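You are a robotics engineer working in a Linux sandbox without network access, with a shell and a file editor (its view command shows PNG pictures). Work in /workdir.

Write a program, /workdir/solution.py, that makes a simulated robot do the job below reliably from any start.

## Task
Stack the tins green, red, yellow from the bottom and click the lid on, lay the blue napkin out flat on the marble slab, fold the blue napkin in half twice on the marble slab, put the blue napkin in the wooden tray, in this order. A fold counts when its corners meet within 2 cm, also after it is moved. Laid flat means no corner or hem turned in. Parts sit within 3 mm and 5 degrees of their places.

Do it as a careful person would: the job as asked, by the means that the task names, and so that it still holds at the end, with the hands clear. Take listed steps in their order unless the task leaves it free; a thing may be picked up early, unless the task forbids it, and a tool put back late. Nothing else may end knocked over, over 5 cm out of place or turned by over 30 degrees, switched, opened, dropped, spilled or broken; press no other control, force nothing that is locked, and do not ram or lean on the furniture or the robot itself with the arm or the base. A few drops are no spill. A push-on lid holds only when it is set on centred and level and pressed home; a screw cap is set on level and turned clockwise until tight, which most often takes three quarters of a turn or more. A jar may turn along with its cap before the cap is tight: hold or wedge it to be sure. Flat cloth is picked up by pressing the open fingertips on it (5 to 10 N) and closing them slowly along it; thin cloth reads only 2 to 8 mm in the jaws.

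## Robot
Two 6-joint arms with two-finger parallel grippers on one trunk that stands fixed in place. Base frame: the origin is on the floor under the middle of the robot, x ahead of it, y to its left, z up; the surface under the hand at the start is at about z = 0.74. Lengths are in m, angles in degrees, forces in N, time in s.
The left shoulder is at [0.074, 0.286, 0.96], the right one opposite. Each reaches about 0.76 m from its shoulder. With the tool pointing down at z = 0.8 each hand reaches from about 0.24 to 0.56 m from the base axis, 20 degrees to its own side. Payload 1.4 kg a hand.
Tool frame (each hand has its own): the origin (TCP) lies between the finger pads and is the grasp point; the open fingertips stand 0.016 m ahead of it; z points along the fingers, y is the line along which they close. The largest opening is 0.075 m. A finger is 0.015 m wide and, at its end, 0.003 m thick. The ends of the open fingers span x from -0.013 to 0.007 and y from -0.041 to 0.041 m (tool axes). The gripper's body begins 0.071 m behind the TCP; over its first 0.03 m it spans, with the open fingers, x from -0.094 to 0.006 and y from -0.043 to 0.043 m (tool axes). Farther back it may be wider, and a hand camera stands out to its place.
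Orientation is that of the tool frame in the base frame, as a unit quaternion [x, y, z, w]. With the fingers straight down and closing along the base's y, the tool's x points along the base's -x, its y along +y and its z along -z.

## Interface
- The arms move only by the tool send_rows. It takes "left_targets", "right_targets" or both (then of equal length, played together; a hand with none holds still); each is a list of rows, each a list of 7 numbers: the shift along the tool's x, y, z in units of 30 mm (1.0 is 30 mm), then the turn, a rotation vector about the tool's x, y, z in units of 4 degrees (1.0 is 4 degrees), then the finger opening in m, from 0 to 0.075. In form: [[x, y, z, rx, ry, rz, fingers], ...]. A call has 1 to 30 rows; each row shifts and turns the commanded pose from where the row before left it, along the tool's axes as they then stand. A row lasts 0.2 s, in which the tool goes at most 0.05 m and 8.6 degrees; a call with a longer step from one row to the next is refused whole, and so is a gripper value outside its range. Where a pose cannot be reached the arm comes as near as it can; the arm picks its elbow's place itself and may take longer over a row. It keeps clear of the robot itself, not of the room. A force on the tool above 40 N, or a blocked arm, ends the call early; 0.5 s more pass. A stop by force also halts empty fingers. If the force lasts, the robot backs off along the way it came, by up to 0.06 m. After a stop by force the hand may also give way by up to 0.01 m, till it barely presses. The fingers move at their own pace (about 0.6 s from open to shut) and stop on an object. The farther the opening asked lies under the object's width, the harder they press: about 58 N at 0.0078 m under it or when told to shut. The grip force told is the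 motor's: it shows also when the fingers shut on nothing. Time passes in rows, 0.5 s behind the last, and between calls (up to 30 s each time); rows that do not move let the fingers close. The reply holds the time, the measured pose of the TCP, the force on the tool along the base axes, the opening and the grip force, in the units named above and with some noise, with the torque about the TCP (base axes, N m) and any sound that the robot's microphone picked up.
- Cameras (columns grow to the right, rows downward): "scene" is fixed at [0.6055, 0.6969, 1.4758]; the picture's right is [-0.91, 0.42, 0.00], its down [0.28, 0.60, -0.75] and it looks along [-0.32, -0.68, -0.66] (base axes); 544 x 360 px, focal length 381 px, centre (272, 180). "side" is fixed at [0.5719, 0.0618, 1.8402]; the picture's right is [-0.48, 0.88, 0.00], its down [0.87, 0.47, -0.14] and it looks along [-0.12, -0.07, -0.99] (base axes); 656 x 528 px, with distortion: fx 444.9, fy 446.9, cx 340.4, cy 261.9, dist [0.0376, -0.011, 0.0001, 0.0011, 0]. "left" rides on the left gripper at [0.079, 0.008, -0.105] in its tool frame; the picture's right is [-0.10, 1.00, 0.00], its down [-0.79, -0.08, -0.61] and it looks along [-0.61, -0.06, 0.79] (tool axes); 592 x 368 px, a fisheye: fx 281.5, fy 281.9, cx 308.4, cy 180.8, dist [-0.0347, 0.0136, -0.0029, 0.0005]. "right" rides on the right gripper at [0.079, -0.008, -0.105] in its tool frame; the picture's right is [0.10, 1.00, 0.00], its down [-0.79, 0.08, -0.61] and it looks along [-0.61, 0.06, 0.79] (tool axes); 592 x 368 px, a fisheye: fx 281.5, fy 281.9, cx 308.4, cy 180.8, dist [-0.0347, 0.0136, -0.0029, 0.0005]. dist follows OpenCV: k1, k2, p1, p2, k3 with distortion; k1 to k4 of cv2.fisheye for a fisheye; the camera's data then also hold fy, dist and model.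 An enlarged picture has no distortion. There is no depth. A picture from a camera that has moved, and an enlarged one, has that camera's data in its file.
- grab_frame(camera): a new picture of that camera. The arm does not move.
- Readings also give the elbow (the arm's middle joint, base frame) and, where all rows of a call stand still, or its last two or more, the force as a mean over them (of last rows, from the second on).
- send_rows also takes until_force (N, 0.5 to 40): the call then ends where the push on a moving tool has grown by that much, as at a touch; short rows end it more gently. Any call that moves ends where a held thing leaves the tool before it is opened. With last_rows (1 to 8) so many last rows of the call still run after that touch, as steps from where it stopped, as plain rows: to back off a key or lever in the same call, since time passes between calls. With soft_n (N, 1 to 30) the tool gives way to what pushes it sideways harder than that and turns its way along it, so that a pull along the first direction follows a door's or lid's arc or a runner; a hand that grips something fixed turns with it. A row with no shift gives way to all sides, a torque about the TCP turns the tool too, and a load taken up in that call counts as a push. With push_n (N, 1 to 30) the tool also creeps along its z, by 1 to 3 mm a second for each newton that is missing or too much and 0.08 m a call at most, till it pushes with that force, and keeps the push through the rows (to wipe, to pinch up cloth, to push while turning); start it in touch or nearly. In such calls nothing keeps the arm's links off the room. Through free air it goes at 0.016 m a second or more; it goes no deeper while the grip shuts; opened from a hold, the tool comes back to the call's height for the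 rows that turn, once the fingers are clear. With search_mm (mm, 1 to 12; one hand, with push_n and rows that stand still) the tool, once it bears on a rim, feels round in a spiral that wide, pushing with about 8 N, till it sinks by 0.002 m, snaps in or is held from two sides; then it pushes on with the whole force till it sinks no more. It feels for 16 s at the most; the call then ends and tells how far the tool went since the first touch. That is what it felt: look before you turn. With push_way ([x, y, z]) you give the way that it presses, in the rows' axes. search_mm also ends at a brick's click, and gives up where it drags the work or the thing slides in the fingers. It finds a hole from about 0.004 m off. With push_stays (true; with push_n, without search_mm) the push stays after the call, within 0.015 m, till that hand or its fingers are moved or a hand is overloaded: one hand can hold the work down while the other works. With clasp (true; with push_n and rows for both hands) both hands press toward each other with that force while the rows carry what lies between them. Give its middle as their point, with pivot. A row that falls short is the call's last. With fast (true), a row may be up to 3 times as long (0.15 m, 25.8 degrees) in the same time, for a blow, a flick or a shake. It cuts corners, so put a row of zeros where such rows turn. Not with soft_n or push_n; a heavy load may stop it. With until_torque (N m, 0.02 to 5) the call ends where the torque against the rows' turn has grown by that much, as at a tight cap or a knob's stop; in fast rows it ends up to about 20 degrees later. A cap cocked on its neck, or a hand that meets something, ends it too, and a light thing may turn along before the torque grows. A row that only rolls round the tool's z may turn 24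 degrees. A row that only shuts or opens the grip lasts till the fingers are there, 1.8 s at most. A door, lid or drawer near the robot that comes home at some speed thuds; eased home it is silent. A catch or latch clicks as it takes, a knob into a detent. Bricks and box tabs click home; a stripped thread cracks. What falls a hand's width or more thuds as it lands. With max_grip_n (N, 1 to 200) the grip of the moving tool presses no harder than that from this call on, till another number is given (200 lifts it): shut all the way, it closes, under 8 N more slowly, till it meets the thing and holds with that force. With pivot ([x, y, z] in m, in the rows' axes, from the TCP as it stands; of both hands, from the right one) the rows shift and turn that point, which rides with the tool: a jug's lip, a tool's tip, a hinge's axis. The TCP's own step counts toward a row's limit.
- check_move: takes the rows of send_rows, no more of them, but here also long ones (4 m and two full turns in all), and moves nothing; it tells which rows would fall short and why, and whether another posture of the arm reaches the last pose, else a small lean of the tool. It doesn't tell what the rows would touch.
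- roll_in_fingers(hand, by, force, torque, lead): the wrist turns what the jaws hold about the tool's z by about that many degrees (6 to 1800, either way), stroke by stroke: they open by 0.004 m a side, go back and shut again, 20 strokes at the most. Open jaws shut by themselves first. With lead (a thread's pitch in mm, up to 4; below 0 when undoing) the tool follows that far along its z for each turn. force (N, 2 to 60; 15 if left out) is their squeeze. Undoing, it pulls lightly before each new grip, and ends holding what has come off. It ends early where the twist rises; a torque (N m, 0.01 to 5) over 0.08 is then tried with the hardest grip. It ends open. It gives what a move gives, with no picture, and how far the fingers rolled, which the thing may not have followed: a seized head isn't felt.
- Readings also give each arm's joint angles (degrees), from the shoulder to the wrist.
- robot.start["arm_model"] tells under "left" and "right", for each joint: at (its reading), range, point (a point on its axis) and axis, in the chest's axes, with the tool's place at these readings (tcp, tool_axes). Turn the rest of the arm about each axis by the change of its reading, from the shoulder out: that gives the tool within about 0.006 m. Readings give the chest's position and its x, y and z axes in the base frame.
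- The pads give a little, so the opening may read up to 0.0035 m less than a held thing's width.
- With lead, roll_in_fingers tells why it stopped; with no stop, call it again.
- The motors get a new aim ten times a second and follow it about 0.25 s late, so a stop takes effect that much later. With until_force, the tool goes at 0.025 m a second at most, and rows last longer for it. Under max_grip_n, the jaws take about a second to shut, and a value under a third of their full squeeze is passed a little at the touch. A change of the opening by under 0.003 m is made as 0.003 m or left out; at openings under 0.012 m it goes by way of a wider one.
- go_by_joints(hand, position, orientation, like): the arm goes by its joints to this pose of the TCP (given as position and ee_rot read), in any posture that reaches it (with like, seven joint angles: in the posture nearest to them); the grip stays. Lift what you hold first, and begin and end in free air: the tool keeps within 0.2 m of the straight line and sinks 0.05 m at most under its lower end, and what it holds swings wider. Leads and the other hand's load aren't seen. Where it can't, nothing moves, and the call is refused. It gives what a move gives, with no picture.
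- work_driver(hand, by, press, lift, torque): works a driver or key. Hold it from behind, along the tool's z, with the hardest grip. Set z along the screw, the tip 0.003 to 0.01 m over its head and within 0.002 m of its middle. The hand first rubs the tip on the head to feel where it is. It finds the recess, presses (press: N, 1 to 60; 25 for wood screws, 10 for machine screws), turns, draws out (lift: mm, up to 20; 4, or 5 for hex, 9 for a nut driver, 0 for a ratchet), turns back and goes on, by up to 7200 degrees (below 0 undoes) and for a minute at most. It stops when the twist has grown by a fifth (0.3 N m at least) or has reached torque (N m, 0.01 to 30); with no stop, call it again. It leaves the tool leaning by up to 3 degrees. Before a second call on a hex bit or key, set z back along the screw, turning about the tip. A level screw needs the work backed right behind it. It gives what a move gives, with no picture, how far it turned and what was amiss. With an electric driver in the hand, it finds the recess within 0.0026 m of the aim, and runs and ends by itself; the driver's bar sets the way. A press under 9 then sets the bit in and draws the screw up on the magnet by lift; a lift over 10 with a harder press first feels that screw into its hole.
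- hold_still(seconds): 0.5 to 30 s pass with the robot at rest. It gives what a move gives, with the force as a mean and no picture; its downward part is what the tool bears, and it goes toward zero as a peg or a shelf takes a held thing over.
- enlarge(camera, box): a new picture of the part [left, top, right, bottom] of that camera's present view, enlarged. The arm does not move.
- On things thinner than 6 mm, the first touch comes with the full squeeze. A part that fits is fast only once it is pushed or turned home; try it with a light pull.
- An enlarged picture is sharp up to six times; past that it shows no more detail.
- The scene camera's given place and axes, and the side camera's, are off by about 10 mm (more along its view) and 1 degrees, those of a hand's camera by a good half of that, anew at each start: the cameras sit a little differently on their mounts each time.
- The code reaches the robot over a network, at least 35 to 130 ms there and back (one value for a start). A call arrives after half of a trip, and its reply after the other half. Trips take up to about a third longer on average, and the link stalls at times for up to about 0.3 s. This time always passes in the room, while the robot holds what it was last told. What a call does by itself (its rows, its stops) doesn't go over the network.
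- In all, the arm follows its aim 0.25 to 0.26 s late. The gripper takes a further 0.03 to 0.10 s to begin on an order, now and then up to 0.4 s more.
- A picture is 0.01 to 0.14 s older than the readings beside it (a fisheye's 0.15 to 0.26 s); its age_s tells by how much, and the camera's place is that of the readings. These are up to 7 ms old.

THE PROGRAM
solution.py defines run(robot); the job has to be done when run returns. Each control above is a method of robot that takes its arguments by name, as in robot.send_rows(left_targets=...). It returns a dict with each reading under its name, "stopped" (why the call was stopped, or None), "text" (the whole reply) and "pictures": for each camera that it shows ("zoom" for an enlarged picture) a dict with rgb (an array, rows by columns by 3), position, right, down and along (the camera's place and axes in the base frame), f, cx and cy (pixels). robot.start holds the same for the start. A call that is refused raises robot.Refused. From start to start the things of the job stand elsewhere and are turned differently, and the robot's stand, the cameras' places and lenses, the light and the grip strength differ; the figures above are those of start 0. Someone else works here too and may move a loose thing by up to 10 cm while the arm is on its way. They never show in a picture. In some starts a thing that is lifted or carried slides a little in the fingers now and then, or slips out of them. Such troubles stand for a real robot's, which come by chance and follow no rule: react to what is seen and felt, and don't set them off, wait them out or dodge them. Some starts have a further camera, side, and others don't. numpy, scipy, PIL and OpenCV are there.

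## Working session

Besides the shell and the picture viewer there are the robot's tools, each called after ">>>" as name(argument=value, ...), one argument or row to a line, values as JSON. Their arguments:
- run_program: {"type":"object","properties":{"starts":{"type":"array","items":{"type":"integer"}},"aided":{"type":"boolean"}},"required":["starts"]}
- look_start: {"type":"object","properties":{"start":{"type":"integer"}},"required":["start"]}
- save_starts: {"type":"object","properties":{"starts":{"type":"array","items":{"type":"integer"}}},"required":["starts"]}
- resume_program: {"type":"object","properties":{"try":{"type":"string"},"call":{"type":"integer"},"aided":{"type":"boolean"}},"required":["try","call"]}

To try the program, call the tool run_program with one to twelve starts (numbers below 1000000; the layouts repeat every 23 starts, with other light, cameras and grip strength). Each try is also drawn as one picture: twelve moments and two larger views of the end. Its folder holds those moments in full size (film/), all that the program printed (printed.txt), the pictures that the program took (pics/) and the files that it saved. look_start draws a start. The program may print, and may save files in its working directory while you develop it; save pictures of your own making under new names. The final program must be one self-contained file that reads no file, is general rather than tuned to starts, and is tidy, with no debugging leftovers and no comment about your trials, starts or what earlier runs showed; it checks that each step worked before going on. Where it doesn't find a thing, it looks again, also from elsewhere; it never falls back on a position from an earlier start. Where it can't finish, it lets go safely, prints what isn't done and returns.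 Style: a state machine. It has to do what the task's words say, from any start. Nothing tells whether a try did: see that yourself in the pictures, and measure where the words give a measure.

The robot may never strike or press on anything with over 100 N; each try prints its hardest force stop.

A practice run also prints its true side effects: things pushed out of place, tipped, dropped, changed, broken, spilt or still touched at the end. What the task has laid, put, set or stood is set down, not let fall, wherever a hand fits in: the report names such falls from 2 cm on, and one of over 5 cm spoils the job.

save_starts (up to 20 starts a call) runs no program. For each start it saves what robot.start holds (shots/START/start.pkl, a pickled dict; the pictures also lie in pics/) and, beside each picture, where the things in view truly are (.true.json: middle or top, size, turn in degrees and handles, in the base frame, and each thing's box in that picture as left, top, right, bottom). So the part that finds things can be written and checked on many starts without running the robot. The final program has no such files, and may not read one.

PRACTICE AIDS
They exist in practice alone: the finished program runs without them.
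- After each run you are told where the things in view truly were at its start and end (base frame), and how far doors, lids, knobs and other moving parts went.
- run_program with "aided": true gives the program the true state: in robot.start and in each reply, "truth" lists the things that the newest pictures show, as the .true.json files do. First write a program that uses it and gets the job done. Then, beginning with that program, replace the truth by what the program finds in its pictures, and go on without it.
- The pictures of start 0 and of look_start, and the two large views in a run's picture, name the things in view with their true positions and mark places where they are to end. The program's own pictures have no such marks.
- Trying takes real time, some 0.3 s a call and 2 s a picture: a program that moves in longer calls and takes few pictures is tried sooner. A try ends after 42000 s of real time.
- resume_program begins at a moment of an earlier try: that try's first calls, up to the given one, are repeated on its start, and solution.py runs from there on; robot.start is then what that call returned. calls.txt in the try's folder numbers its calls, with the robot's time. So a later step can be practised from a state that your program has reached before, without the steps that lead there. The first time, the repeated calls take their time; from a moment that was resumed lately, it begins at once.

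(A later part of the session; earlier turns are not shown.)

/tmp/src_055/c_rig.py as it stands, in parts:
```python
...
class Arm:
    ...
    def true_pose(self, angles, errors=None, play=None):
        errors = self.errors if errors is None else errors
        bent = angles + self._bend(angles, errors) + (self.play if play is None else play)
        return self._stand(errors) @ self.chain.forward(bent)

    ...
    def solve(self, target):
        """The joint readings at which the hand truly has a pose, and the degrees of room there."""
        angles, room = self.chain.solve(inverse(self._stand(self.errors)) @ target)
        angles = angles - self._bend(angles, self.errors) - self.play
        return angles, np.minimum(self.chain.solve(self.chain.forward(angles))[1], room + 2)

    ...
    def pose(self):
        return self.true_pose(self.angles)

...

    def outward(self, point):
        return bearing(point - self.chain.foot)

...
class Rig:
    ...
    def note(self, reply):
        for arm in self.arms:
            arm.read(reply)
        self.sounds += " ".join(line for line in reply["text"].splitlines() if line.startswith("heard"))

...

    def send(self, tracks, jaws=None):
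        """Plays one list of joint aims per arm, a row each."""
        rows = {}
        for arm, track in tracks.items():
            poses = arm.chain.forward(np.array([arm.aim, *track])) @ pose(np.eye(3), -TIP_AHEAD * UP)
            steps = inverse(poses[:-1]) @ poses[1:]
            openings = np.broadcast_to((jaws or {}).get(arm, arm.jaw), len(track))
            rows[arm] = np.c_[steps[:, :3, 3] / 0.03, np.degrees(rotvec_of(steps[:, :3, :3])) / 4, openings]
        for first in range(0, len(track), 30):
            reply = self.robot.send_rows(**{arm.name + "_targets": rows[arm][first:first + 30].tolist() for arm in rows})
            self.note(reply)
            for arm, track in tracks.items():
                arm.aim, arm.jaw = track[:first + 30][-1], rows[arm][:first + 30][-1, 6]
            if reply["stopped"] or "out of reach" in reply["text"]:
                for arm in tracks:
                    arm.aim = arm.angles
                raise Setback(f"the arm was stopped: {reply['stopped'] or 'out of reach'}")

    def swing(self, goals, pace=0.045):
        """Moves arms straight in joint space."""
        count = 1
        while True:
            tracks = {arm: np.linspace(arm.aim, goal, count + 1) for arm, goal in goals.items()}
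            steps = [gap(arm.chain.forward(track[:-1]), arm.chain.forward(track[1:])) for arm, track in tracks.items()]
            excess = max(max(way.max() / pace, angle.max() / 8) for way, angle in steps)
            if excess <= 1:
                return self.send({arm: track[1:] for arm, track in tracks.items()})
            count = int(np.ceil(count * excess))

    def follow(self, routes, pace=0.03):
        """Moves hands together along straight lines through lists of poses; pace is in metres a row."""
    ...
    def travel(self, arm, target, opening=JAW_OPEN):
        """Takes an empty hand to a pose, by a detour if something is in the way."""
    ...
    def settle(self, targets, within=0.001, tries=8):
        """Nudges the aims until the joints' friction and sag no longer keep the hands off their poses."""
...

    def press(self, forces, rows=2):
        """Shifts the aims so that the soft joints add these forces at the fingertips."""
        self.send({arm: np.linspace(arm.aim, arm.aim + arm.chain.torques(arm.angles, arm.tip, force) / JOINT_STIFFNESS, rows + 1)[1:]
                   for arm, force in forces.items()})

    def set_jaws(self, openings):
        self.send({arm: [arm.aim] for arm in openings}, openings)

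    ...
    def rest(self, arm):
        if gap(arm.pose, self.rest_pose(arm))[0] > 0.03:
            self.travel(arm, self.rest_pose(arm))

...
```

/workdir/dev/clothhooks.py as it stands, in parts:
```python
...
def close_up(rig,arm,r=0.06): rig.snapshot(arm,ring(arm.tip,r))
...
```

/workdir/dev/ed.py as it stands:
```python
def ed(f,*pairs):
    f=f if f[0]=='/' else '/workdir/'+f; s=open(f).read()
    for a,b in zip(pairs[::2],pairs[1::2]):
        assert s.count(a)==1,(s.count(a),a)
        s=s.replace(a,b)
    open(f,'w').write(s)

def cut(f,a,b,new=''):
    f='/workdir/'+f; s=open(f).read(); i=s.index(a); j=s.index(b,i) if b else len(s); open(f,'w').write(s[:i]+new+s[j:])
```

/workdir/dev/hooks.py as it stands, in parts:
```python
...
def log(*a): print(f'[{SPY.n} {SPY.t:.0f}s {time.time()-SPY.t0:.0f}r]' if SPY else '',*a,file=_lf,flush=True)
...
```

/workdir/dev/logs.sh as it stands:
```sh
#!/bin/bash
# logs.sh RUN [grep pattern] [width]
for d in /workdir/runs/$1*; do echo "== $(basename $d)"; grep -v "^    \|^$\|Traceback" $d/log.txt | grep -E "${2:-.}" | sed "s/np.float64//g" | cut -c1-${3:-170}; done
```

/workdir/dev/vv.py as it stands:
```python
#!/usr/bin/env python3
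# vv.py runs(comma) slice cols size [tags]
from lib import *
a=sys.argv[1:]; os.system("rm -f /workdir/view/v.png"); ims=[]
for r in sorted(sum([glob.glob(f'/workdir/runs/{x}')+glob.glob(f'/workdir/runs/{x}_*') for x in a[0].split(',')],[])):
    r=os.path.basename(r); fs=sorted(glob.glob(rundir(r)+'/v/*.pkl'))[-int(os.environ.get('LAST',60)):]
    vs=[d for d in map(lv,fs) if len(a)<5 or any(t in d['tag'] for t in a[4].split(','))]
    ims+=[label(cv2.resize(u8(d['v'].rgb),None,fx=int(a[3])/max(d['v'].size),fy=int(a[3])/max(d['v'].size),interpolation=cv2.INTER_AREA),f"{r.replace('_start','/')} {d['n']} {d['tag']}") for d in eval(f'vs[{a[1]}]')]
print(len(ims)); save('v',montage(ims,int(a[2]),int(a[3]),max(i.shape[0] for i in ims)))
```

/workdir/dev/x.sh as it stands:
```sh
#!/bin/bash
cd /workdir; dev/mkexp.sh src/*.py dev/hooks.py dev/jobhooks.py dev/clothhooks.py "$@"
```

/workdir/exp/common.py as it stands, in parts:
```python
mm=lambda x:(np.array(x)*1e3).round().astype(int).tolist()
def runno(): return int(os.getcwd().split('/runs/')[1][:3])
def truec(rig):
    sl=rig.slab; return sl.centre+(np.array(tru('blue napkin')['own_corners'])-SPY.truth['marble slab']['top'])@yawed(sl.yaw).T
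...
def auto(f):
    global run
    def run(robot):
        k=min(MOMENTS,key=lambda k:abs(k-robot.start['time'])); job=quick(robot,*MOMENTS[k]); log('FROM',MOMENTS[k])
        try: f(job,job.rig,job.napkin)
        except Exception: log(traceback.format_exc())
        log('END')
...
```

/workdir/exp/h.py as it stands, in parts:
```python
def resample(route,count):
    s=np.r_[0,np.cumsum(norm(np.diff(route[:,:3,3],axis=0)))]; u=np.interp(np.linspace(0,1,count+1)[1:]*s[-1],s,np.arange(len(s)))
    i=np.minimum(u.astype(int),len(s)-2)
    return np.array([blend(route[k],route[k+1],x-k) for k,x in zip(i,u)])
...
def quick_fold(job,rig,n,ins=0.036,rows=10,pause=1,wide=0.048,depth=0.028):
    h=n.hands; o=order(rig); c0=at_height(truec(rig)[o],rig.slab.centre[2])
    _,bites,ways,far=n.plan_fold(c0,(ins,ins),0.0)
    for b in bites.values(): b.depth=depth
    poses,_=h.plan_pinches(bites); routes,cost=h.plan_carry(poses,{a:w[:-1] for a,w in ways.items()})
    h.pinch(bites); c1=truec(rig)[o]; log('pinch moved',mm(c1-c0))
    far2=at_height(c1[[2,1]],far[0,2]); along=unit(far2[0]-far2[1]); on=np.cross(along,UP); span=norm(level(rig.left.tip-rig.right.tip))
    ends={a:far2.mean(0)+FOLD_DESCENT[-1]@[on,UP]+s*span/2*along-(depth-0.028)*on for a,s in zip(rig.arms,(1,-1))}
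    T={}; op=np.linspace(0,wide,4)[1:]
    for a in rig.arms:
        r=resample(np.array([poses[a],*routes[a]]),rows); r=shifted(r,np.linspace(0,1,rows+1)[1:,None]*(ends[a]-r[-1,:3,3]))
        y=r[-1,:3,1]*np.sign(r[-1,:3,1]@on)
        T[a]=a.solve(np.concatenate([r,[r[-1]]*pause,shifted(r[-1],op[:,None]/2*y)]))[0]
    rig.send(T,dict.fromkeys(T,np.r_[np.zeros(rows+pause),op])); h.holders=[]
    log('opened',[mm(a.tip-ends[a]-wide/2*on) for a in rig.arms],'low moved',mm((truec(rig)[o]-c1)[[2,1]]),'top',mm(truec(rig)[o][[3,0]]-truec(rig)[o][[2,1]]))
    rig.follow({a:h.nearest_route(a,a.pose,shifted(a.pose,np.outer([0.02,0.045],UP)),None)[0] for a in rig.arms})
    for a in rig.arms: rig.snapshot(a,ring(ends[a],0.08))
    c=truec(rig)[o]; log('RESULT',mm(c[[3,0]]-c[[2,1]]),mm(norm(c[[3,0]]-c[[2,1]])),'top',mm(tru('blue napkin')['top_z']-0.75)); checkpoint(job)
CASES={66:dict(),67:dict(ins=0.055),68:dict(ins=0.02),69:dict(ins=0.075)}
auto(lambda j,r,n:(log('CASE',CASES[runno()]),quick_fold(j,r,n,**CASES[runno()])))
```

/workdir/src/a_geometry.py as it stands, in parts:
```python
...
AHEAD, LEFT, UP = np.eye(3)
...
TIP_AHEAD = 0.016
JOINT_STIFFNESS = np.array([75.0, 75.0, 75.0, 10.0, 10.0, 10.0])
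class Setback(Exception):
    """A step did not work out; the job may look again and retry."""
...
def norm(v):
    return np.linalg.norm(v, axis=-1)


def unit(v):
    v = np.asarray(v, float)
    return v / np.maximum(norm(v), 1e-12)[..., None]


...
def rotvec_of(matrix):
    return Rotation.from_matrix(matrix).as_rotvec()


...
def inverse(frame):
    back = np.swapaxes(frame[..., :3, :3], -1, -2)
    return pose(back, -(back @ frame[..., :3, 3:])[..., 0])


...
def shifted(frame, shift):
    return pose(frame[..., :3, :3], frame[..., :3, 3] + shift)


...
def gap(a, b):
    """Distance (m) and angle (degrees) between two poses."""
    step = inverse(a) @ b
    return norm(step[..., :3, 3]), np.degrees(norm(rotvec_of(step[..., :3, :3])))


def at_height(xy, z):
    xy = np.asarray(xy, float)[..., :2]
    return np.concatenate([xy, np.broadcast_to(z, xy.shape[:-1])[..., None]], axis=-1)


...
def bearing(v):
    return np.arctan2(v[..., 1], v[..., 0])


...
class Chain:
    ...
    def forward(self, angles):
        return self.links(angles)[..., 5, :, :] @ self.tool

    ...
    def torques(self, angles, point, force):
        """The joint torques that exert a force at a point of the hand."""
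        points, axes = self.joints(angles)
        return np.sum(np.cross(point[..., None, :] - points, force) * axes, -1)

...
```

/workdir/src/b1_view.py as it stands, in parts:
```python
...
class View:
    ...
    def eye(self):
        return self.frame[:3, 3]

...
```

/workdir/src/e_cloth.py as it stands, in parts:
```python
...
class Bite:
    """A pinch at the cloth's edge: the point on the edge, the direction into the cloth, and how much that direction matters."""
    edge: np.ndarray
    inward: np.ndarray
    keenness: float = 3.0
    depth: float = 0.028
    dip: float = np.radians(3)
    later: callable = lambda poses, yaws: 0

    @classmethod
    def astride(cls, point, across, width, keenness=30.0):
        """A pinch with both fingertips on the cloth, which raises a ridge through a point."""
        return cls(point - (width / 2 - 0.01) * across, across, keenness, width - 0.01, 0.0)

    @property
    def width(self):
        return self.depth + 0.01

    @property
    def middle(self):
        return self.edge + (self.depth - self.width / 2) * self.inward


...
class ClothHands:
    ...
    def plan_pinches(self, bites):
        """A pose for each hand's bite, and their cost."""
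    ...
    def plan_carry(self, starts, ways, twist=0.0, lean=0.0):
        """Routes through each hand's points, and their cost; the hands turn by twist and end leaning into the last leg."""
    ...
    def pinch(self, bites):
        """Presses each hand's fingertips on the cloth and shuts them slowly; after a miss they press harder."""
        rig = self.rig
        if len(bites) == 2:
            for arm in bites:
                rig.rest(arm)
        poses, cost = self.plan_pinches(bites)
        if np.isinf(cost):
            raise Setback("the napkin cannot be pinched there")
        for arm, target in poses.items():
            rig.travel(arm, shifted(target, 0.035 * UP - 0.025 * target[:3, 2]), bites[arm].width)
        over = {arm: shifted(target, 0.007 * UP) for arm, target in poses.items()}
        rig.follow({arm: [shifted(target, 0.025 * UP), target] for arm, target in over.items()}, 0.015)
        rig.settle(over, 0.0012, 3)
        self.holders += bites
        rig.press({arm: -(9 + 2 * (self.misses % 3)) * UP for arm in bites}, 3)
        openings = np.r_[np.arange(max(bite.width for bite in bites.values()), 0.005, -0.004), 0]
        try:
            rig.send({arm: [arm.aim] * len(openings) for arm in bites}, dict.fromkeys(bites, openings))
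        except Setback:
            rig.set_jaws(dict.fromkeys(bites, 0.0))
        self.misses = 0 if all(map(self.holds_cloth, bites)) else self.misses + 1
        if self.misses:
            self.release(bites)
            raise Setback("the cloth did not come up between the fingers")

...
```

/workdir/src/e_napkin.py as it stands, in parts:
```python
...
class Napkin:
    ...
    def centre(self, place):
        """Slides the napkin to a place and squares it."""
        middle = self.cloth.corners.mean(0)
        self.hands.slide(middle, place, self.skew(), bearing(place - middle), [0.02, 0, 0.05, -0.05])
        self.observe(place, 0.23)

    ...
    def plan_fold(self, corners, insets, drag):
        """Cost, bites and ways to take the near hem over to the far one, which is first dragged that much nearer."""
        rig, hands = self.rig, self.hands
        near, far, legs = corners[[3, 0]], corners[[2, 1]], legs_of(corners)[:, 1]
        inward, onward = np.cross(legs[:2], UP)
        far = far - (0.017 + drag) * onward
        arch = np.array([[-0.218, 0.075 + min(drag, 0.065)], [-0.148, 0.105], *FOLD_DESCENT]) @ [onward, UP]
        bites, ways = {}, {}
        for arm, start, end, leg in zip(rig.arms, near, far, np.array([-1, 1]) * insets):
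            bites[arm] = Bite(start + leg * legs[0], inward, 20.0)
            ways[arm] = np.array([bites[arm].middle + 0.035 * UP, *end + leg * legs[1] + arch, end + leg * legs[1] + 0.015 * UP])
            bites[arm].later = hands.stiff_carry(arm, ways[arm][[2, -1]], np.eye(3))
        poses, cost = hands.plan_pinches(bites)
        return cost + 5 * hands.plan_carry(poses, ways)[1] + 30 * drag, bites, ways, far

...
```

```bash
cd /workdir && python3 - <<'EOF'
import sys; sys.path.insert(0,'dev')
from ed import *
ed('src/e_cloth.py','0.005, -0.004), 0]','0.0135, -0.006)[1:], 0]')
ed('exp/h.py','''def resample(route,count):
    s=np.r_[0,np.cumsum(norm(np.diff(route[:,:3,3],axis=0)))];''','''def resample(route,count):
    w,an=gap(route[:-1],route[1:]); s=np.r_[0,np.cumsum(np.maximum(w/0.045,an/7.5))]; log('rows needed',s[-1].round(1));''',
"CASES={66:dict(),67:dict(ins=0.055),68:dict(ins=0.02),69:dict(ins=0.075)}","CASES={67:dict(),68:dict(ins=0.055),69:dict(ins=0.02),70:dict(ins=0.075)}",
"routes,cost=h.plan_carry(poses,{a:w[:-1] for a,w in ways.items()})","routes,cost=h.plan_carry(poses,{a:w[:-1] for a,w in ways.items()}); h.plan_pinches=lambda b:(poses,0); rows=max(rows,*(int(np.maximum(w/0.045,an/7.5).sum()+1.5) for w,an in (gap(np.array([poses[a],*r[:-1]]),r) for a,r in routes.items()))); log(rows,[r[:,:3,2].round(1).tolist() for r in routes.values()])",
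"h.pinch(bites); c1","h.pinch(bites); del h.plan_pinches; c1")
EOF
dev/x.sh exp/common.py exp/h.py; python3 -c "import solution"
```

```text
(no output)
```

>>> resume_program(
  try="054_start15",
  call=286,
  aided=true,
)

```text
start 15: the program ran to its end; ended at 408 s after 10 calls; force stops 0; side effects: lunch napkin is still touched; picture: runs/067_start15/film.png
truly, at the start (base frame, m): green tiffin tin middle [0.295, 0.54, 0.763], turned -90.0 degrees; red tiffin tin middle [0.307, 0.056, 0.763], turned -113.0 degrees; yellow tiffin tin middle [0.277, 0.66, 0.763], turned 119.0 degrees; tiffin lid middle [0.272, -0.083, 0.754], turned 131.0 degrees; blue napkin middle [0.556, 0.024, 0.76], its own corners [[0.559, 0.053, 0.741], [0.631, -0.002, 0.742], [0.59, 0.061, 0.778], [0.464, 0.024, 0.741]], 21% lying open; marble slab top [0.41, 0.29, 0.75], turned -90.0 degrees; lunch tray top [0.468, 0.6, 0.745], turned -89.0 degrees; wooden tray middle [0.468, 0.6, 0.751], turned -89.0 degrees
truly, at the end (base frame, m): green tiffin tin middle [0.295, 0.54, 0.763], turned -90.0 degrees; red tiffin tin middle [0.295, 0.541, 0.803], turned -43.0 degrees; yellow tiffin tin middle [0.295, 0.542, 0.843], turned 121.0 degrees; tiffin lid middle [0.295, 0.542, 0.874], turned -148.0 degrees; blue napkin middle [0.388, 0.288, 0.752], its own corners [[0.236, 0.423, 0.764], [0.537, 0.447, 0.751], [0.549, 0.143, 0.751], [0.261, 0.137, 0.765]], 90% lying open; marble slab top [0.41, 0.29, 0.75], turned -90.0 degrees; lunch tray top [0.468, 0.6, 0.745], turned -89.0 degrees; wooden tray middle [0.468, 0.6, 0.751], turned -89.0 degrees
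```

>>> resume_program(
  try="054_start15",
  call=286,
  aided=true,
)

```text
start 15: the program ran to its end; ended at 411 s after 11 calls; force stops 0; side effects: none; picture: runs/068_start15/film.png
truly, at the start (base frame, m): green tiffin tin middle [0.295, 0.54, 0.763], turned -90.0 degrees; red tiffin tin middle [0.307, 0.056, 0.763], turned -113.0 degrees; yellow tiffin tin middle [0.277, 0.66, 0.763], turned 119.0 degrees; tiffin lid middle [0.272, -0.083, 0.754], turned 131.0 degrees; blue napkin middle [0.556, 0.024, 0.76], its own corners [[0.559, 0.053, 0.741], [0.631, -0.002, 0.742], [0.59, 0.061, 0.778], [0.464, 0.024, 0.741]], 21% lying open; marble slab top [0.41, 0.29, 0.75], turned -90.0 degrees; lunch tray top [0.468, 0.6, 0.745], turned -89.0 degrees; wooden tray middle [0.468, 0.6, 0.751], turned -89.0 degrees
truly, at the end (base frame, m): green tiffin tin middle [0.295, 0.54, 0.763], turned -90.0 degrees; red tiffin tin middle [0.295, 0.541, 0.803], turned -43.0 degrees; yellow tiffin tin middle [0.295, 0.542, 0.843], turned 121.0 degrees; tiffin lid middle [0.295, 0.542, 0.874], turned -148.0 degrees; blue napkin middle [0.391, 0.284, 0.751], its own corners [[0.229, 0.433, 0.751], [0.543, 0.442, 0.751], [0.549, 0.137, 0.751], [0.242, 0.132, 0.751]], 95% lying open; marble slab top [0.41, 0.29, 0.75], turned -90.0 degrees; lunch tray top [0.468, 0.6, 0.745], turned -89.0 degrees; wooden tray middle [0.468, 0.6, 0.751], turned -89.0 degrees
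```

>>> resume_program(
  try="054_start15",
  call=286,
  aided=true,
)

```text
start 15: the program ran to its end; ended at 409 s after 11 calls; force stops 0; side effects: none; picture: runs/069_start15/film.png
truly, at the start (base frame, m): green tiffin tin middle [0.295, 0.54, 0.763], turned -90.0 degrees; red tiffin tin middle [0.307, 0.056, 0.763], turned -113.0 degrees; yellow tiffin tin middle [0.277, 0.66, 0.763], turned 119.0 degrees; tiffin lid middle [0.272, -0.083, 0.754], turned 131.0 degrees; blue napkin middle [0.556, 0.024, 0.76], its own corners [[0.559, 0.053, 0.741], [0.631, -0.002, 0.742], [0.59, 0.061, 0.778], [0.464, 0.024, 0.741]], 21% lying open; marble slab top [0.41, 0.29, 0.75], turned -90.0 degrees; lunch tray top [0.468, 0.6, 0.745], turned -89.0 degrees; wooden tray middle [0.468, 0.6, 0.751], turned -89.0 degrees
truly, at the end (base frame, m): green tiffin tin middle [0.295, 0.54, 0.763], turned -90.0 degrees; red tiffin tin middle [0.295, 0.541, 0.803], turned -43.0 degrees; yellow tiffin tin middle [0.295, 0.542, 0.843], turned 121.0 degrees; tiffin lid middle [0.295, 0.542, 0.874], turned -148.0 degrees; blue napkin middle [0.396, 0.285, 0.751], its own corners [[0.227, 0.426, 0.751], [0.542, 0.45, 0.751], [0.562, 0.146, 0.751], [0.258, 0.124, 0.76]], 96% lying open; marble slab top [0.41, 0.29, 0.75], turned -90.0 degrees; lunch tray top [0.468, 0.6, 0.745], turned -89.0 degrees; wooden tray middle [0.468, 0.6, 0.751], turned -89.0 degrees
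```

>>> resume_program(
  try="054_start15",
  call=286,
  aided=true,
)

```text
start 15: the program ran to its end; ended at 403 s after 10 calls; force stops 0; side effects: lunch napkin is still touched; picture: runs/070_start15/film.png
truly, at the start (base frame, m): green tiffin tin middle [0.295, 0.54, 0.763], turned -90.0 degrees; red tiffin tin middle [0.307, 0.056, 0.763], turned -113.0 degrees; yellow tiffin tin middle [0.277, 0.66, 0.763], turned 119.0 degrees; tiffin lid middle [0.272, -0.083, 0.754], turned 131.0 degrees; blue napkin middle [0.556, 0.024, 0.76], its own corners [[0.559, 0.053, 0.741], [0.631, -0.002, 0.742], [0.59, 0.061, 0.778], [0.464, 0.024, 0.741]], 21% lying open; marble slab top [0.41, 0.29, 0.75], turned -90.0 degrees; lunch tray top [0.468, 0.6, 0.745], turned -89.0 degrees; wooden tray middle [0.468, 0.6, 0.751], turned -89.0 degrees
truly, at the end (base frame, m): green tiffin tin middle [0.295, 0.54, 0.763], turned -90.0 degrees; red tiffin tin middle [0.295, 0.541, 0.803], turned -43.0 degrees; yellow tiffin tin middle [0.295, 0.542, 0.843], turned 121.0 degrees; tiffin lid middle [0.295, 0.542, 0.874], turned -148.0 degrees; blue napkin middle [0.385, 0.287, 0.752], its own corners [[0.219, 0.426, 0.754], [0.532, 0.448, 0.751], [0.547, 0.143, 0.751], [0.237, 0.143, 0.751]], 91% lying open; marble slab top [0.41, 0.29, 0.75], turned -90.0 degrees; lunch tray top [0.468, 0.6, 0.745], turned -89.0 degrees; wooden tray middle [0.468, 0.6, 0.751], turned -89.0 degrees
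```

```bash
cd /workdir; dev/logs.sh 067 "." 400; for r in 068 069 070; do dev/logs.sh $r "CASE|drawn|moved|RESULT|REPLY|Error|Refused" 200; done; cd dev; python3 vv.py 067,068,069,070 -2: 4 380
```

```text
== 067_start15
22:34:25
[286 381s 0r] FROM ('054_start15', 286, 286)
[286 381s 0r] CASE {}
[286 381s 1r] 10 [[[0.0, 0.2, -1.0], [0.0, 0.2, -1.0], [0.0, 0.2, -1.0], [0.0, 0.2, -1.0], [0.0, 0.2, -1.0], [0.0, 0.2, -1.0], [0.0, 0.2, -1.0], [0.0, 0.2, -1.0], [0.0, 0.2, -1.0], [0.0, 0.2, -1.0]], [[0.0, 0.5, -0.9], [0.2, 0.5, -0.8], [0.4, 0.5, -0.8], [0.4, 0.5, -0.8], [0.4, 0.5, -0.8], [0.4, 0.5, -0.8], [0.4, 0.5, -0.8], [0.4, 0.5, -0.8], [0.4, 0.5, -0.8], [0.4, 0.5, -0.8]]]
[295 408s 39r]   drawn [('left', 1.8, [-6, -2, 3], 'yaw -86 z [ 0.02  0.16 -0.99]'), ('right', 1.8, [-3, -2, 1], 'yaw 95 z [ 0.    0.48 -0.88]')]
[295 408s 39r] pinch moved [[-1, 11, 15], [-19, -6, 1], [-17, -2, 1], [-5, -16, 14]]
[295 408s 39r] rows needed 7.6
[295 408s 39r] rows needed 9.3
  File "solution.py", line 2236, in run
  File "solution.py", line 2280, in <lambda>
  File "solution.py", line 2274, in quick_fold
  File "solution.py", line 862, in send
  File "solution.py", line 2093, in call
Refused: row 1 steps farther than a row can; nothing moved
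[296 408s 39r] END
== 068_start15
[286 381s 0r] CASE {'ins': 0.055}
[297 411s 55r]   drawn [('left', 24.8, [-10, -6, 76], 'yaw 94 z [-0.    0.2  -0.98]'), ('right', 25.2, [-11, -25, 67], 'yaw 95 z [-0.02  0.56 -0.83]')]
== 069_start15
[286 381s 0r] CASE {'ins': 0.02}
[297 409s 51r]   drawn [('left', 24.5, [-13, -23, 74], 'yaw 94 z [-0.03  0.46 -0.89]'), ('right', 24.8, [-11, -20, 70], 'yaw 95 z [-0.01  0.47 -0.88]')]
== 070_start15
[286 381s 0r] CASE {'ins': 0.075}
[295 403s 25r]   drawn [('left', 1.4, [-10, -10, 4], 'yaw -71 z [ 0.11 -0.29 -0.95]'), ('right', 1.8, [-2, -1, 1], 'yaw 87 z [ 0.08  0.56 -0.82]')]
[295 403s 25r] pinch moved [[-25, 17, 1], [-21, -6, 1], [-22, -1, 1], [-22, -13, 4]]
Refused: row 1 steps farther than a row can; nothing moved
0Traceback (most recent call last):
  File "/workdir/dev/vv.py", line 9, in <module>
    print(len(ims)); save('v',montage(ims,int(a[2]),int(a[3]),max(i.shape[0] for i in ims)))
                                                              ~~~^^^^^^^^^^^^^^^^^^^^^^^^^
ValueError: max() iterable argument is empty
```

View /workdir/view/v.png

```text
The path /workdir/view/v.png does not exist. Please provide a valid path.
```

```bash
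cd /workdir && python3 - <<'EOF'
import sys; sys.path.insert(0,'dev')
from ed import *
cut('src/c_rig.py','    def send(self, tracks','    def swing(','''    def send(self, tracks, jaws=None):
        """Plays one list of joint aims per arm, a row each; a step that is too long for a row is halved."""
        tracks = {arm: np.array([arm.aim, *track]) for arm, track in tracks.items()}
        rows = {arm: arm.rows(track, (jaws or {}).get(arm, arm.jaw)) for arm, track in tracks.items()}
        too_long = np.any([(norm(steps[:, :3]) > 1.63) | (norm(steps[:, 3:6]) > 2.1) for steps in rows.values()], axis=0)
        if too_long.any():
            long = np.flatnonzero(too_long)
            return self.send({arm: np.insert(track[1:], long, (track[long] + track[long + 1]) / 2, 0) for arm, track in tracks.items()},
                             {arm: np.repeat(steps[:, 6], 1 + too_long) for arm, steps in rows.items()})
        for first in range(0, len(too_long), 30):
            reply = self.robot.send_rows(**{arm.name + "_targets": rows[arm][first:first + 30].tolist() for arm in rows})
            self.note(reply)
            for arm, track in tracks.items():
                arm.aim, arm.jaw = track[:first + 31][-1], rows[arm][:first + 30][-1, 6]
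            if reply["stopped"] or "out of reach" in reply["text"]:
                for arm in tracks:
                    arm.aim = arm.angles
                raise Setback(f"the arm was stopped: {reply['stopped'] or 'out of reach'}")

''')
ed('src/c_rig.py','''    def outward(self, point):
        return bearing(point - self.chain.foot)''','''    def rows(self, track, openings):
        """The rows for send_rows that lead through a list of joint aims."""
        poses = self.chain.forward(track) @ pose(np.eye(3), -TIP_AHEAD * UP)
        steps = inverse(poses[:-1]) @ poses[1:]
        return np.c_[steps[:, :3, 3] / 0.03, np.degrees(rotvec_of(steps[:, :3, :3])) / 4, np.broadcast_to(openings, len(steps))]

    def outward(self, point):
        return bearing(point - self.chain.foot)''')
EOF
cat > exp/p.py <<'EOF'
def order(rig):
    c=truec(rig); return np.argsort(bearing(c-c.mean(0)))
def ptest(job,rig,n,cases):
    h=n.hands; o=order(rig); R=None
    for k,(dip,adv,step,force) in enumerate(cases):
        c0=at_height(truec(rig)[o],rig.slab.centre[2]); al=unit(c0[3]-c0[0]); inw=np.cross(al,UP); ins=(0.04,0.065,0.05,0.075)[k%4]
        bites={rig.left:Bite(c0[3]-ins*al,inw,20,dip=np.radians(dip)),rig.right:Bite(c0[0]+ins*al,inw,20,dip=np.radians(dip))}
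        if k:
            for a,b in bites.items(): b.later=lambda p,y,a=a:gap(p,a.pose)[1]/100
        poses,cost=h.plan_pinches(bites)
        if not k:
            for a in bites: rig.rest(a)
            for a,t in poses.items(): rig.travel(a,shifted(t,0.035*UP-0.025*t[:3,2]),0.038)
        over={a:shifted(t,0.007*UP) for a,t in poses.items()}
        rig.follow({a:[shifted(t,0.015*UP),t] for a,t in over.items()},0.015); rig.settle(over,0.0012,2)
        rig.press({a:-force*UP for a in bites},3); t0={a:a.tip for a in bites}
        op=np.r_[np.arange(0.038,0.0135,-step)[1:],0]; T={}
        for a in bites: T[a]=a.solve(shifted(a.true_pose(a.aim),(0.038-op)[:,None]/2*adv*inw))[0]
        rig.send(T,dict.fromkeys(bites,op)); c1=truec(rig)[o]
        log('P',dip,adv,step,force,'open',[round(a.opening*1e3,1) for a in bites],'tip0',[mm(t0[a]-b.middle) for a,b in bites.items()],'tip',[mm(a.tip-b.middle) for a,b in bites.items()],'dip',[round(np.degrees(a.pose[2,1]*np.sign(a.pose[0,1])),1) for a in bites],'near',mm((c1-c0)[[3,0]]),'far',mm((c1-c0)[[2,1],:2]))
        if k<2: 
            for a in bites: close_up(rig,a,0.06)
        rig.send({a:a.solve(shifted(a.pose,np.array([[0,.003],[-.004,.005],[-.008,.008],[-.008,.03]])@[inw,UP]))[0] for a in bites},dict.fromkeys(bites,[0,0.015,0.03,0.038]))
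CASES={71:[(3,1.2,0.004,8),(5,1.2,0.004,8),(1,1.2,0.004,8),(7,1.2,0.004,8),(3,1.2,0.004,8),(5,1.2,0.004,8),(1,1.2,0.004,8),(7,1.2,0.004,8)]}
auto(lambda j,r,n:ptest(j,r,n,CASES[runno()]))
EOF
dev/x.sh exp/common.py exp/p.py; python3 -c "import solution"
```

```text
(no output)
```

>>> resume_program(
  try="054_start15",
  call=286,
  aided=true,
)

```text
start 15: the program ran to its end; ended at 459 s after 54 calls; force stops 0; side effects: none; picture: runs/071_start15/film.png
truly, at the start (base frame, m): green tiffin tin middle [0.295, 0.54, 0.763], turned -90.0 degrees; red tiffin tin middle [0.307, 0.056, 0.763], turned -113.0 degrees; yellow tiffin tin middle [0.277, 0.66, 0.763], turned 119.0 degrees; tiffin lid middle [0.272, -0.083, 0.754], turned 131.0 degrees; blue napkin middle [0.556, 0.024, 0.76], its own corners [[0.559, 0.053, 0.741], [0.631, -0.002, 0.742], [0.59, 0.061, 0.778], [0.464, 0.024, 0.741]], 21% lying open; marble slab top [0.41, 0.29, 0.75], turned -90.0 degrees; lunch tray top [0.468, 0.6, 0.745], turned -89.0 degrees; wooden tray middle [0.468, 0.6, 0.751], turned -89.0 degrees
truly, at the end (base frame, m): green tiffin tin middle [0.295, 0.54, 0.763], turned -90.0 degrees; red tiffin tin middle [0.295, 0.541, 0.803], turned -43.0 degrees; yellow tiffin tin middle [0.295, 0.542, 0.843], turned 121.0 degrees; tiffin lid middle [0.295, 0.542, 0.874], turned -148.0 degrees; blue napkin middle [0.368, 0.28, 0.752], its own corners [[0.196, 0.408, 0.748], [0.505, 0.452, 0.751], [0.538, 0.144, 0.751], [0.229, 0.117, 0.751]], 94% lying open; marble slab top [0.41, 0.29, 0.75], turned -90.0 degrees; lunch tray top [0.468, 0.6, 0.745], turned -89.0 degrees; wooden tray middle [0.468, 0.6, 0.751], turned -89.0 degrees
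```

```bash
cd /workdir; dev/logs.sh 071 "." 260; cd dev; python3 vv.py 071 -4: 4 380
```

```text
== 071_start15
22:40:51
[286 381s 0r] FROM ('054_start15', 286, 286)
[294 401s 25r] P 3 1.2 0.004 8 open [1.4, 1.8] tip0 [[-7, 0, 2], [-5, 0, 1]] tip [[5, 0, 3], [10, 2, 1]] dip [(-0.3), (1.4)] near [[4, -20, 13], [-6, 16, 1]] far [[-11, 3], [-8, 1]]
[304 412s 57r] P 5 1.2 0.004 8 open [1.4, 1.4] tip0 [[-12, -5, 1], [-4, 0, 2]] tip [[2, -5, 2], [8, 0, 2]] dip [(1.2), (2.9)] near [[1, -2, 19], [-2, 2, 1]] far [[-2, 0], [-1, 1]]
[314 422s 89r] P 1 1.2 0.004 8 open [1.8, 2.8] tip0 [[-8, -7, 2], [-3, 0, 2]] tip [[7, -4, 2], [9, -1, 2]] dip [(-1.7), (-1.2)] near [[1, 1, 13], [-4, -6, 1]] far [[-5, 0], [-2, 0]]
[320 430s 107r] P 7 1.2 0.004 8 open [1.4, 1.4] tip0 [[-15, -11, 3], [-3, -1, 3]] tip [[6, -9, 4], [8, -1, 1]] dip [(3.8), (4.1)] near [[1, -13, 18], [-9, 0, 1]] far [[-6, -5], [-9, -7]]
[326 439s 129r] P 3 1.2 0.004 8 open [1.4, 2.8] tip0 [[-10, -1, 2], [-4, -4, 1]] tip [[3, 0, 3], [9, -3, 1]] dip [(-0.4), (0.4)] near [[2, -1, 14], [-3, 6, 1]] far [[-5, 0], [-3, -2]]
[332 447s 146r] P 5 1.2 0.004 8 open [1.4, 1.4] tip0 [[-10, 1, 2], [-5, -4, 0]] tip [[9, 4, 3], [8, -3, 1]] dip [(3.2), (2.3)] near [[-13, -16, 6], [-5, 0, 1]] far [[-21, 7], [-5, 5]]
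[338 455s 169r] P 1 1.2 0.004 8 open [1.8, 1.4] tip0 [[-1, 0, 4], [-4, -3, 2]] tip [[11, 3, 4], [8, -2, 2]] dip [(-1.3), (-2.1)] near [[-1, -5, 9], [-3, 1, 3]] far [[1, -2], [-3, -3]]
[340 459s 178r]   REPLY send_rows None ["right hand out of reach, approached as far as the arm can: row 7 (row 7: the arm would meet the robot's body; short by 0.002 m and 7.0 degrees)"] [-3.6, 21.1, 0.0, 134.8, 41.5, 96.9, -28.9] [64.8, 42.2, 0.0, 93.5, 12.6,
  File "solution.py", line 2243, in run
  File "solution.py", line 2286, in <lambda>
  File "solution.py", line 2276, in ptest
  File "solution.py", line 2201, in _fo
  File "solution.py", line 901, in follow
  File "solution.py", line 876, in send
<run_path>.Setback: the arm was stopped: out of reach
[340 459s 178r] END
4
```

View /workdir/view/v.png

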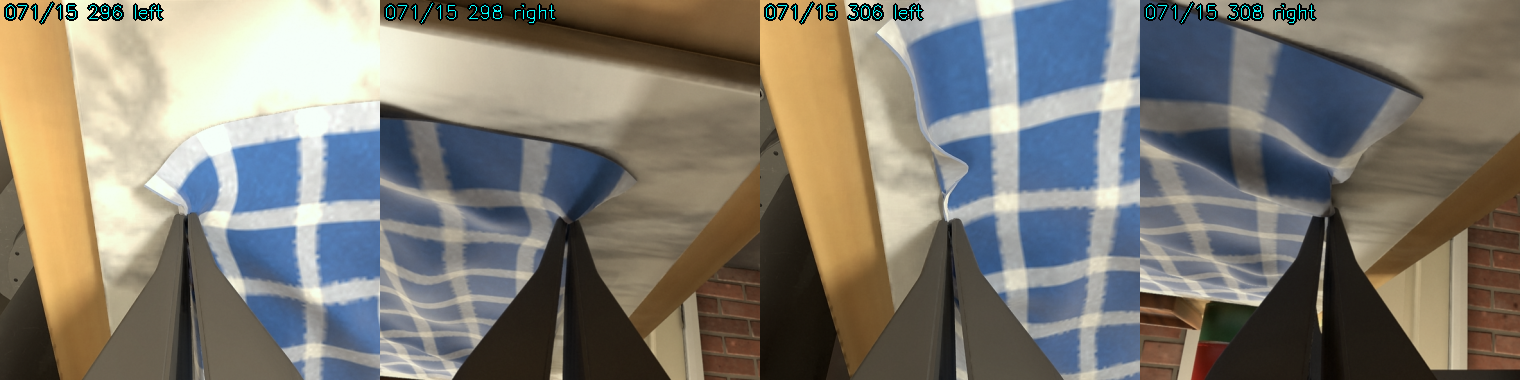

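```bash
cd /workdir && grep -n "\.press(" src/*.py; python3 - <<'EOF'
import sys; sys.path.insert(0,'dev')
from ed import *
cut('src/c_rig.py','    def press(self','    def set_jaws','''    def press(self, forces, rows=2, air=0.0):
        """Goes through a gap of air, then shifts the aims so that the soft joints add these forces at the fingertips."""
        tracks = {}
        for arm, force in forces.items():
            touch = arm.shifted_aims(air * unit(force))
            tracks[arm] = np.linspace(touch, touch + arm.chain.torques(arm.angles, arm.tip, force) / JOINT_STIFFNESS, rows + 1)
        self.send(tracks)

''')
ed('src/c_rig.py','''    def rows(self, track''','''    def shifted_aims(self, shifts):
        return self.solve(shifted(self.true_pose(self.aim), shifts))[0]

    def rows(self, track''')
cut('src/e_cloth.py','        rig.press({arm: -(9','        self.misses = 0 if','''        rig.press({arm: -(6 + 2 * (self.misses % 3)) * UP for arm in bites}, 2, 0.006)
        shut = np.r_[np.linspace(0, 0.65, 7)[1:], 1]
        try:
            rig.send({arm: arm.shifted_aims(shut[:, None] * bite.advance) for arm, bite in bites.items()},
                     {arm: (1 - shut) * bite.width for arm, bite in bites.items()})
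        except Setback:
            rig.set_jaws(dict.fromkeys(bites, 0.0))
''')
ed('src/e_cloth.py','''    @property
    def middle(self):''','''    @property
    def advance(self):
        """How the hand moves as it shuts, so that the cloth behind an edge stays where it is."""
        return (0.65 * self.width if self.dip else 0) * self.inward

    @property
    def middle(self):''','dip: float = np.radians(3)','dip: float = np.radians(2)')
ed('exp/h.py',"CASES={67:dict(),68:dict(ins=0.055),69:dict(ins=0.02),70:dict(ins=0.075)}","CASES={72:dict(),73:dict(ins=0.055),74:dict(ins=0.02),75:dict(ins=0.075)}")
ed('src/e_napkin.py','far - (0.017 + drag)','far - (0.003 + drag)','[bites[arm].middle + 0.035 * UP,','[bites[arm].middle + 0.02 * inward + 0.035 * UP,')
EOF
dev/x.sh exp/common.py exp/h.py; python3 -c "import solution"
```

```text
src/d_tiffin.py:210:        rig.press({arm: -4 * UP})
src/d_tiffin.py:213:                rig.press({arm: -4 * UP})
src/e_cloth.py:134:        rig.press({arm: -(9 + 2 * (self.misses % 3)) * UP for arm in bites}, 3)
src/e_cloth.py:204:        rig.press({arm: -6 * UP}, 3)
```

>>> resume_program(
  try="054_start15",
  call=286,
  aided=true,
)

```text
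start 15: the program ran to its end; ended at 411 s after 15 calls; force stops 0; side effects: none; picture: runs/072_start15/film.png
truly, at the start (base frame, m): green tiffin tin middle [0.295, 0.54, 0.763], turned -90.0 degrees; red tiffin tin middle [0.307, 0.056, 0.763], turned -113.0 degrees; yellow tiffin tin middle [0.277, 0.66, 0.763], turned 119.0 degrees; tiffin lid middle [0.272, -0.083, 0.754], turned 131.0 degrees; blue napkin middle [0.556, 0.024, 0.76], its own corners [[0.559, 0.053, 0.741], [0.631, -0.002, 0.742], [0.59, 0.061, 0.778], [0.464, 0.024, 0.741]], 21% lying open; marble slab top [0.41, 0.29, 0.75], turned -90.0 degrees; lunch tray top [0.468, 0.6, 0.745], turned -89.0 degrees; wooden tray middle [0.468, 0.6, 0.751], turned -89.0 degrees
truly, at the end (base frame, m): green tiffin tin middle [0.295, 0.54, 0.763], turned -90.0 degrees; red tiffin tin middle [0.295, 0.541, 0.803], turned -43.0 degrees; yellow tiffin tin middle [0.295, 0.542, 0.843], turned 121.0 degrees; tiffin lid middle [0.295, 0.542, 0.874], turned -148.0 degrees; blue napkin middle [0.477, 0.295, 0.753], its own corners [[0.54, 0.451, 0.764], [0.546, 0.453, 0.751], [0.56, 0.149, 0.751], [0.547, 0.142, 0.764]], 49% lying open; marble slab top [0.41, 0.29, 0.75], turned -90.0 degrees; lunch tray top [0.468, 0.6, 0.745], turned -89.0 degrees; wooden tray middle [0.468, 0.6, 0.751], turned -89.0 degrees
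```

```bash
cd /workdir; for r in 072; do dev/logs.sh $r "CASE|drawn|moved|RESULT|REPLY|Error|Refused|Setback" 200; done
```

```text
== 072_start15
[286 381s 0r] CASE {}
[295 403s 27r]   drawn [('left', 2.4, [10, 7, 3], 'yaw -85 z [-0.03  0.2  -0.98]'), ('right', 2.1, [16, 3, 2], 'yaw 95 z [-0.04  0.58 -0.82]')]
[295 403s 27r] pinch moved [[2, 11, 1], [-5, 1, 1], [-9, 3, 1], [11, -2, 2]]
[296 407s 45r] opened [[6, 1, 7], [-11, 4, 16]] low moved [[1, 1, 0], [-3, -1, 0]] top [[-6, -2, 13], [-13, -7, 13]]
[301 410s 49r] RESULT [[-6, -2, 13], [-13, -7, 13]] [14, 20] top 15
```

>>> resume_program(
  try="054_start15",
  call=286,
  aided=true,
)

```text
start 15: the program ran to its end; ended at 410 s after 15 calls; force stops 0; side effects: none; picture: runs/073_start15/film.png
truly, at the start (base frame, m): green tiffin tin middle [0.295, 0.54, 0.763], turned -90.0 degrees; red tiffin tin middle [0.307, 0.056, 0.763], turned -113.0 degrees; yellow tiffin tin middle [0.277, 0.66, 0.763], turned 119.0 degrees; tiffin lid middle [0.272, -0.083, 0.754], turned 131.0 degrees; blue napkin middle [0.556, 0.024, 0.76], its own corners [[0.559, 0.053, 0.741], [0.631, -0.002, 0.742], [0.59, 0.061, 0.778], [0.464, 0.024, 0.741]], 21% lying open; marble slab top [0.41, 0.29, 0.75], turned -90.0 degrees; lunch tray top [0.468, 0.6, 0.745], turned -89.0 degrees; wooden tray middle [0.468, 0.6, 0.751], turned -89.0 degrees
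truly, at the end (base frame, m): green tiffin tin middle [0.295, 0.54, 0.763], turned -90.0 degrees; red tiffin tin middle [0.295, 0.541, 0.803], turned -43.0 degrees; yellow tiffin tin middle [0.295, 0.542, 0.843], turned 121.0 degrees; tiffin lid middle [0.295, 0.542, 0.874], turned -148.0 degrees; blue napkin middle [0.479, 0.297, 0.754], its own corners [[0.559, 0.443, 0.761], [0.541, 0.458, 0.751], [0.559, 0.15, 0.751], [0.55, 0.144, 0.761]], 48% lying open; marble slab top [0.41, 0.29, 0.75], turned -90.0 degrees; lunch tray top [0.468, 0.6, 0.745], turned -89.0 degrees; wooden tray middle [0.468, 0.6, 0.751], turned -89.0 degrees
```

>>> resume_program(
  try="054_start15",
  call=286,
  aided=true,
)

```text
start 15: the program ran to its end; ended at 408 s after 15 calls; force stops 0; side effects: none; picture: runs/074_start15/film.png
truly, at the start (base frame, m): green tiffin tin middle [0.295, 0.54, 0.763], turned -90.0 degrees; red tiffin tin middle [0.307, 0.056, 0.763], turned -113.0 degrees; yellow tiffin tin middle [0.277, 0.66, 0.763], turned 119.0 degrees; tiffin lid middle [0.272, -0.083, 0.754], turned 131.0 degrees; blue napkin middle [0.556, 0.024, 0.76], its own corners [[0.559, 0.053, 0.741], [0.631, -0.002, 0.742], [0.59, 0.061, 0.778], [0.464, 0.024, 0.741]], 21% lying open; marble slab top [0.41, 0.29, 0.75], turned -90.0 degrees; lunch tray top [0.468, 0.6, 0.745], turned -89.0 degrees; wooden tray middle [0.468, 0.6, 0.751], turned -89.0 degrees
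truly, at the end (base frame, m): green tiffin tin middle [0.295, 0.54, 0.763], turned -90.0 degrees; red tiffin tin middle [0.295, 0.541, 0.803], turned -43.0 degrees; yellow tiffin tin middle [0.295, 0.542, 0.843], turned 121.0 degrees; tiffin lid middle [0.295, 0.542, 0.874], turned -148.0 degrees; blue napkin middle [0.481, 0.293, 0.752], its own corners [[0.547, 0.447, 0.76], [0.549, 0.452, 0.751], [0.565, 0.148, 0.751], [0.559, 0.144, 0.751]], 49% lying open; marble slab top [0.41, 0.29, 0.75], turned -90.0 degrees; lunch tray top [0.468, 0.6, 0.745], turned -89.0 degrees; wooden tray middle [0.468, 0.6, 0.751], turned -89.0 degrees
```

>>> resume_program(
  try="054_start15",
  call=286,
  aided=true,
)

```text
start 15: the program ran to its end; ended at 410 s after 15 calls; force stops 0; side effects: none; picture: runs/075_start15/film.png
truly, at the start (base frame, m): green tiffin tin middle [0.295, 0.54, 0.763], turned -90.0 degrees; red tiffin tin middle [0.307, 0.056, 0.763], turned -113.0 degrees; yellow tiffin tin middle [0.277, 0.66, 0.763], turned 119.0 degrees; tiffin lid middle [0.272, -0.083, 0.754], turned 131.0 degrees; blue napkin middle [0.556, 0.024, 0.76], its own corners [[0.559, 0.053, 0.741], [0.631, -0.002, 0.742], [0.59, 0.061, 0.778], [0.464, 0.024, 0.741]], 21% lying open; marble slab top [0.41, 0.29, 0.75], turned -90.0 degrees; lunch tray top [0.468, 0.6, 0.745], turned -89.0 degrees; wooden tray middle [0.468, 0.6, 0.751], turned -89.0 degrees
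truly, at the end (base frame, m): green tiffin tin middle [0.295, 0.54, 0.763], turned -90.0 degrees; red tiffin tin middle [0.295, 0.541, 0.803], turned -43.0 degrees; yellow tiffin tin middle [0.295, 0.542, 0.843], turned 121.0 degrees; tiffin lid middle [0.295, 0.542, 0.874], turned -148.0 degrees; blue napkin middle [0.481, 0.296, 0.753], its own corners [[0.554, 0.451, 0.753], [0.549, 0.454, 0.751], [0.562, 0.147, 0.751], [0.545, 0.143, 0.765]], 48% lying open; marble slab top [0.41, 0.29, 0.75], turned -90.0 degrees; lunch tray top [0.468, 0.6, 0.745], turned -89.0 degrees; wooden tray middle [0.468, 0.6, 0.751], turned -89.0 degrees
```

```bash
cd /workdir; for r in 073 074 075; do dev/logs.sh $r "CASE|drawn|moved|RESULT|REPLY|Error|Refused|Setback" 200; done; cd dev; python3 vv.py 072,073,074,075 -2: 4 380
```

```text
== 073_start15
[286 381s 0r] CASE {'ins': 0.055}
[295 403s 34r]   drawn [('left', 3.2, [10, 5, 2], 'yaw -86 z [-0.02  0.11 -0.99]'), ('right', 1.8, [16, 2, 2], 'yaw 87 z [ 0.04  0.57 -0.82]')]
[295 403s 34r] pinch moved [[-6, 13, 1], [-6, 1, 1], [-11, 3, 1], [-2, -29, 1]]
[296 407s 53r] opened [[4, 0, 6], [-10, 0, 15]] low moved [[-2, 6, 0], [-3, 0, 0]] top [[18, -15, 10], [-9, -6, 10]]
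[301 410s 57r] RESULT [[18, -15, 10], [-9, -6, 10]] [25, 15] top 25
== 074_start15
[286 381s 0r] CASE {'ins': 0.02}
[295 401s 28r]   drawn [('left', 1.8, [12, 4, 5], 'yaw 94 z [-0.04  0.51 -0.86]'), ('right', 1.4, [14, 5, 2], 'yaw 95 z [-0.04  0.57 -0.82]')]
[295 401s 28r] pinch moved [[18, 11, 15], [-3, 1, 1], [-5, 2, 1], [21, -6, 10]]
[296 404s 42r] opened [[3, 2, 7], [-7, 2, 8]] low moved [[0, 1, 0], [0, -2, 0]] top [[-2, -5, 9], [-6, -4, 0]]
[301 408s 47r] RESULT [[-2, -5, 9], [-6, -4, 0]] [10, 7] top 16
== 075_start15
[286 381s 0r] CASE {'ins': 0.075}
[295 402s 28r]   drawn [('left', 1.8, [12, 0, 2], 'yaw -71 z [-0.01  0.   -1.  ]'), ('right', 2.1, [15, 2, 2], 'yaw 95 z [-0.05  0.65 -0.76]')]
[295 402s 28r] pinch moved [[-7, 10, 1], [-5, 0, 1], [-7, 2, 1], [-9, -10, 1]]
[296 406s 45r] opened [[3, 5, 5], [-10, 1, 16]] low moved [[2, 3, 0], [-1, -2, 0]] top [[5, -3, 2], [-17, -3, 15]]
[301 410s 49r] RESULT [[5, -3, 2], [-17, -4, 14]] [6, 22] top 29
8
```

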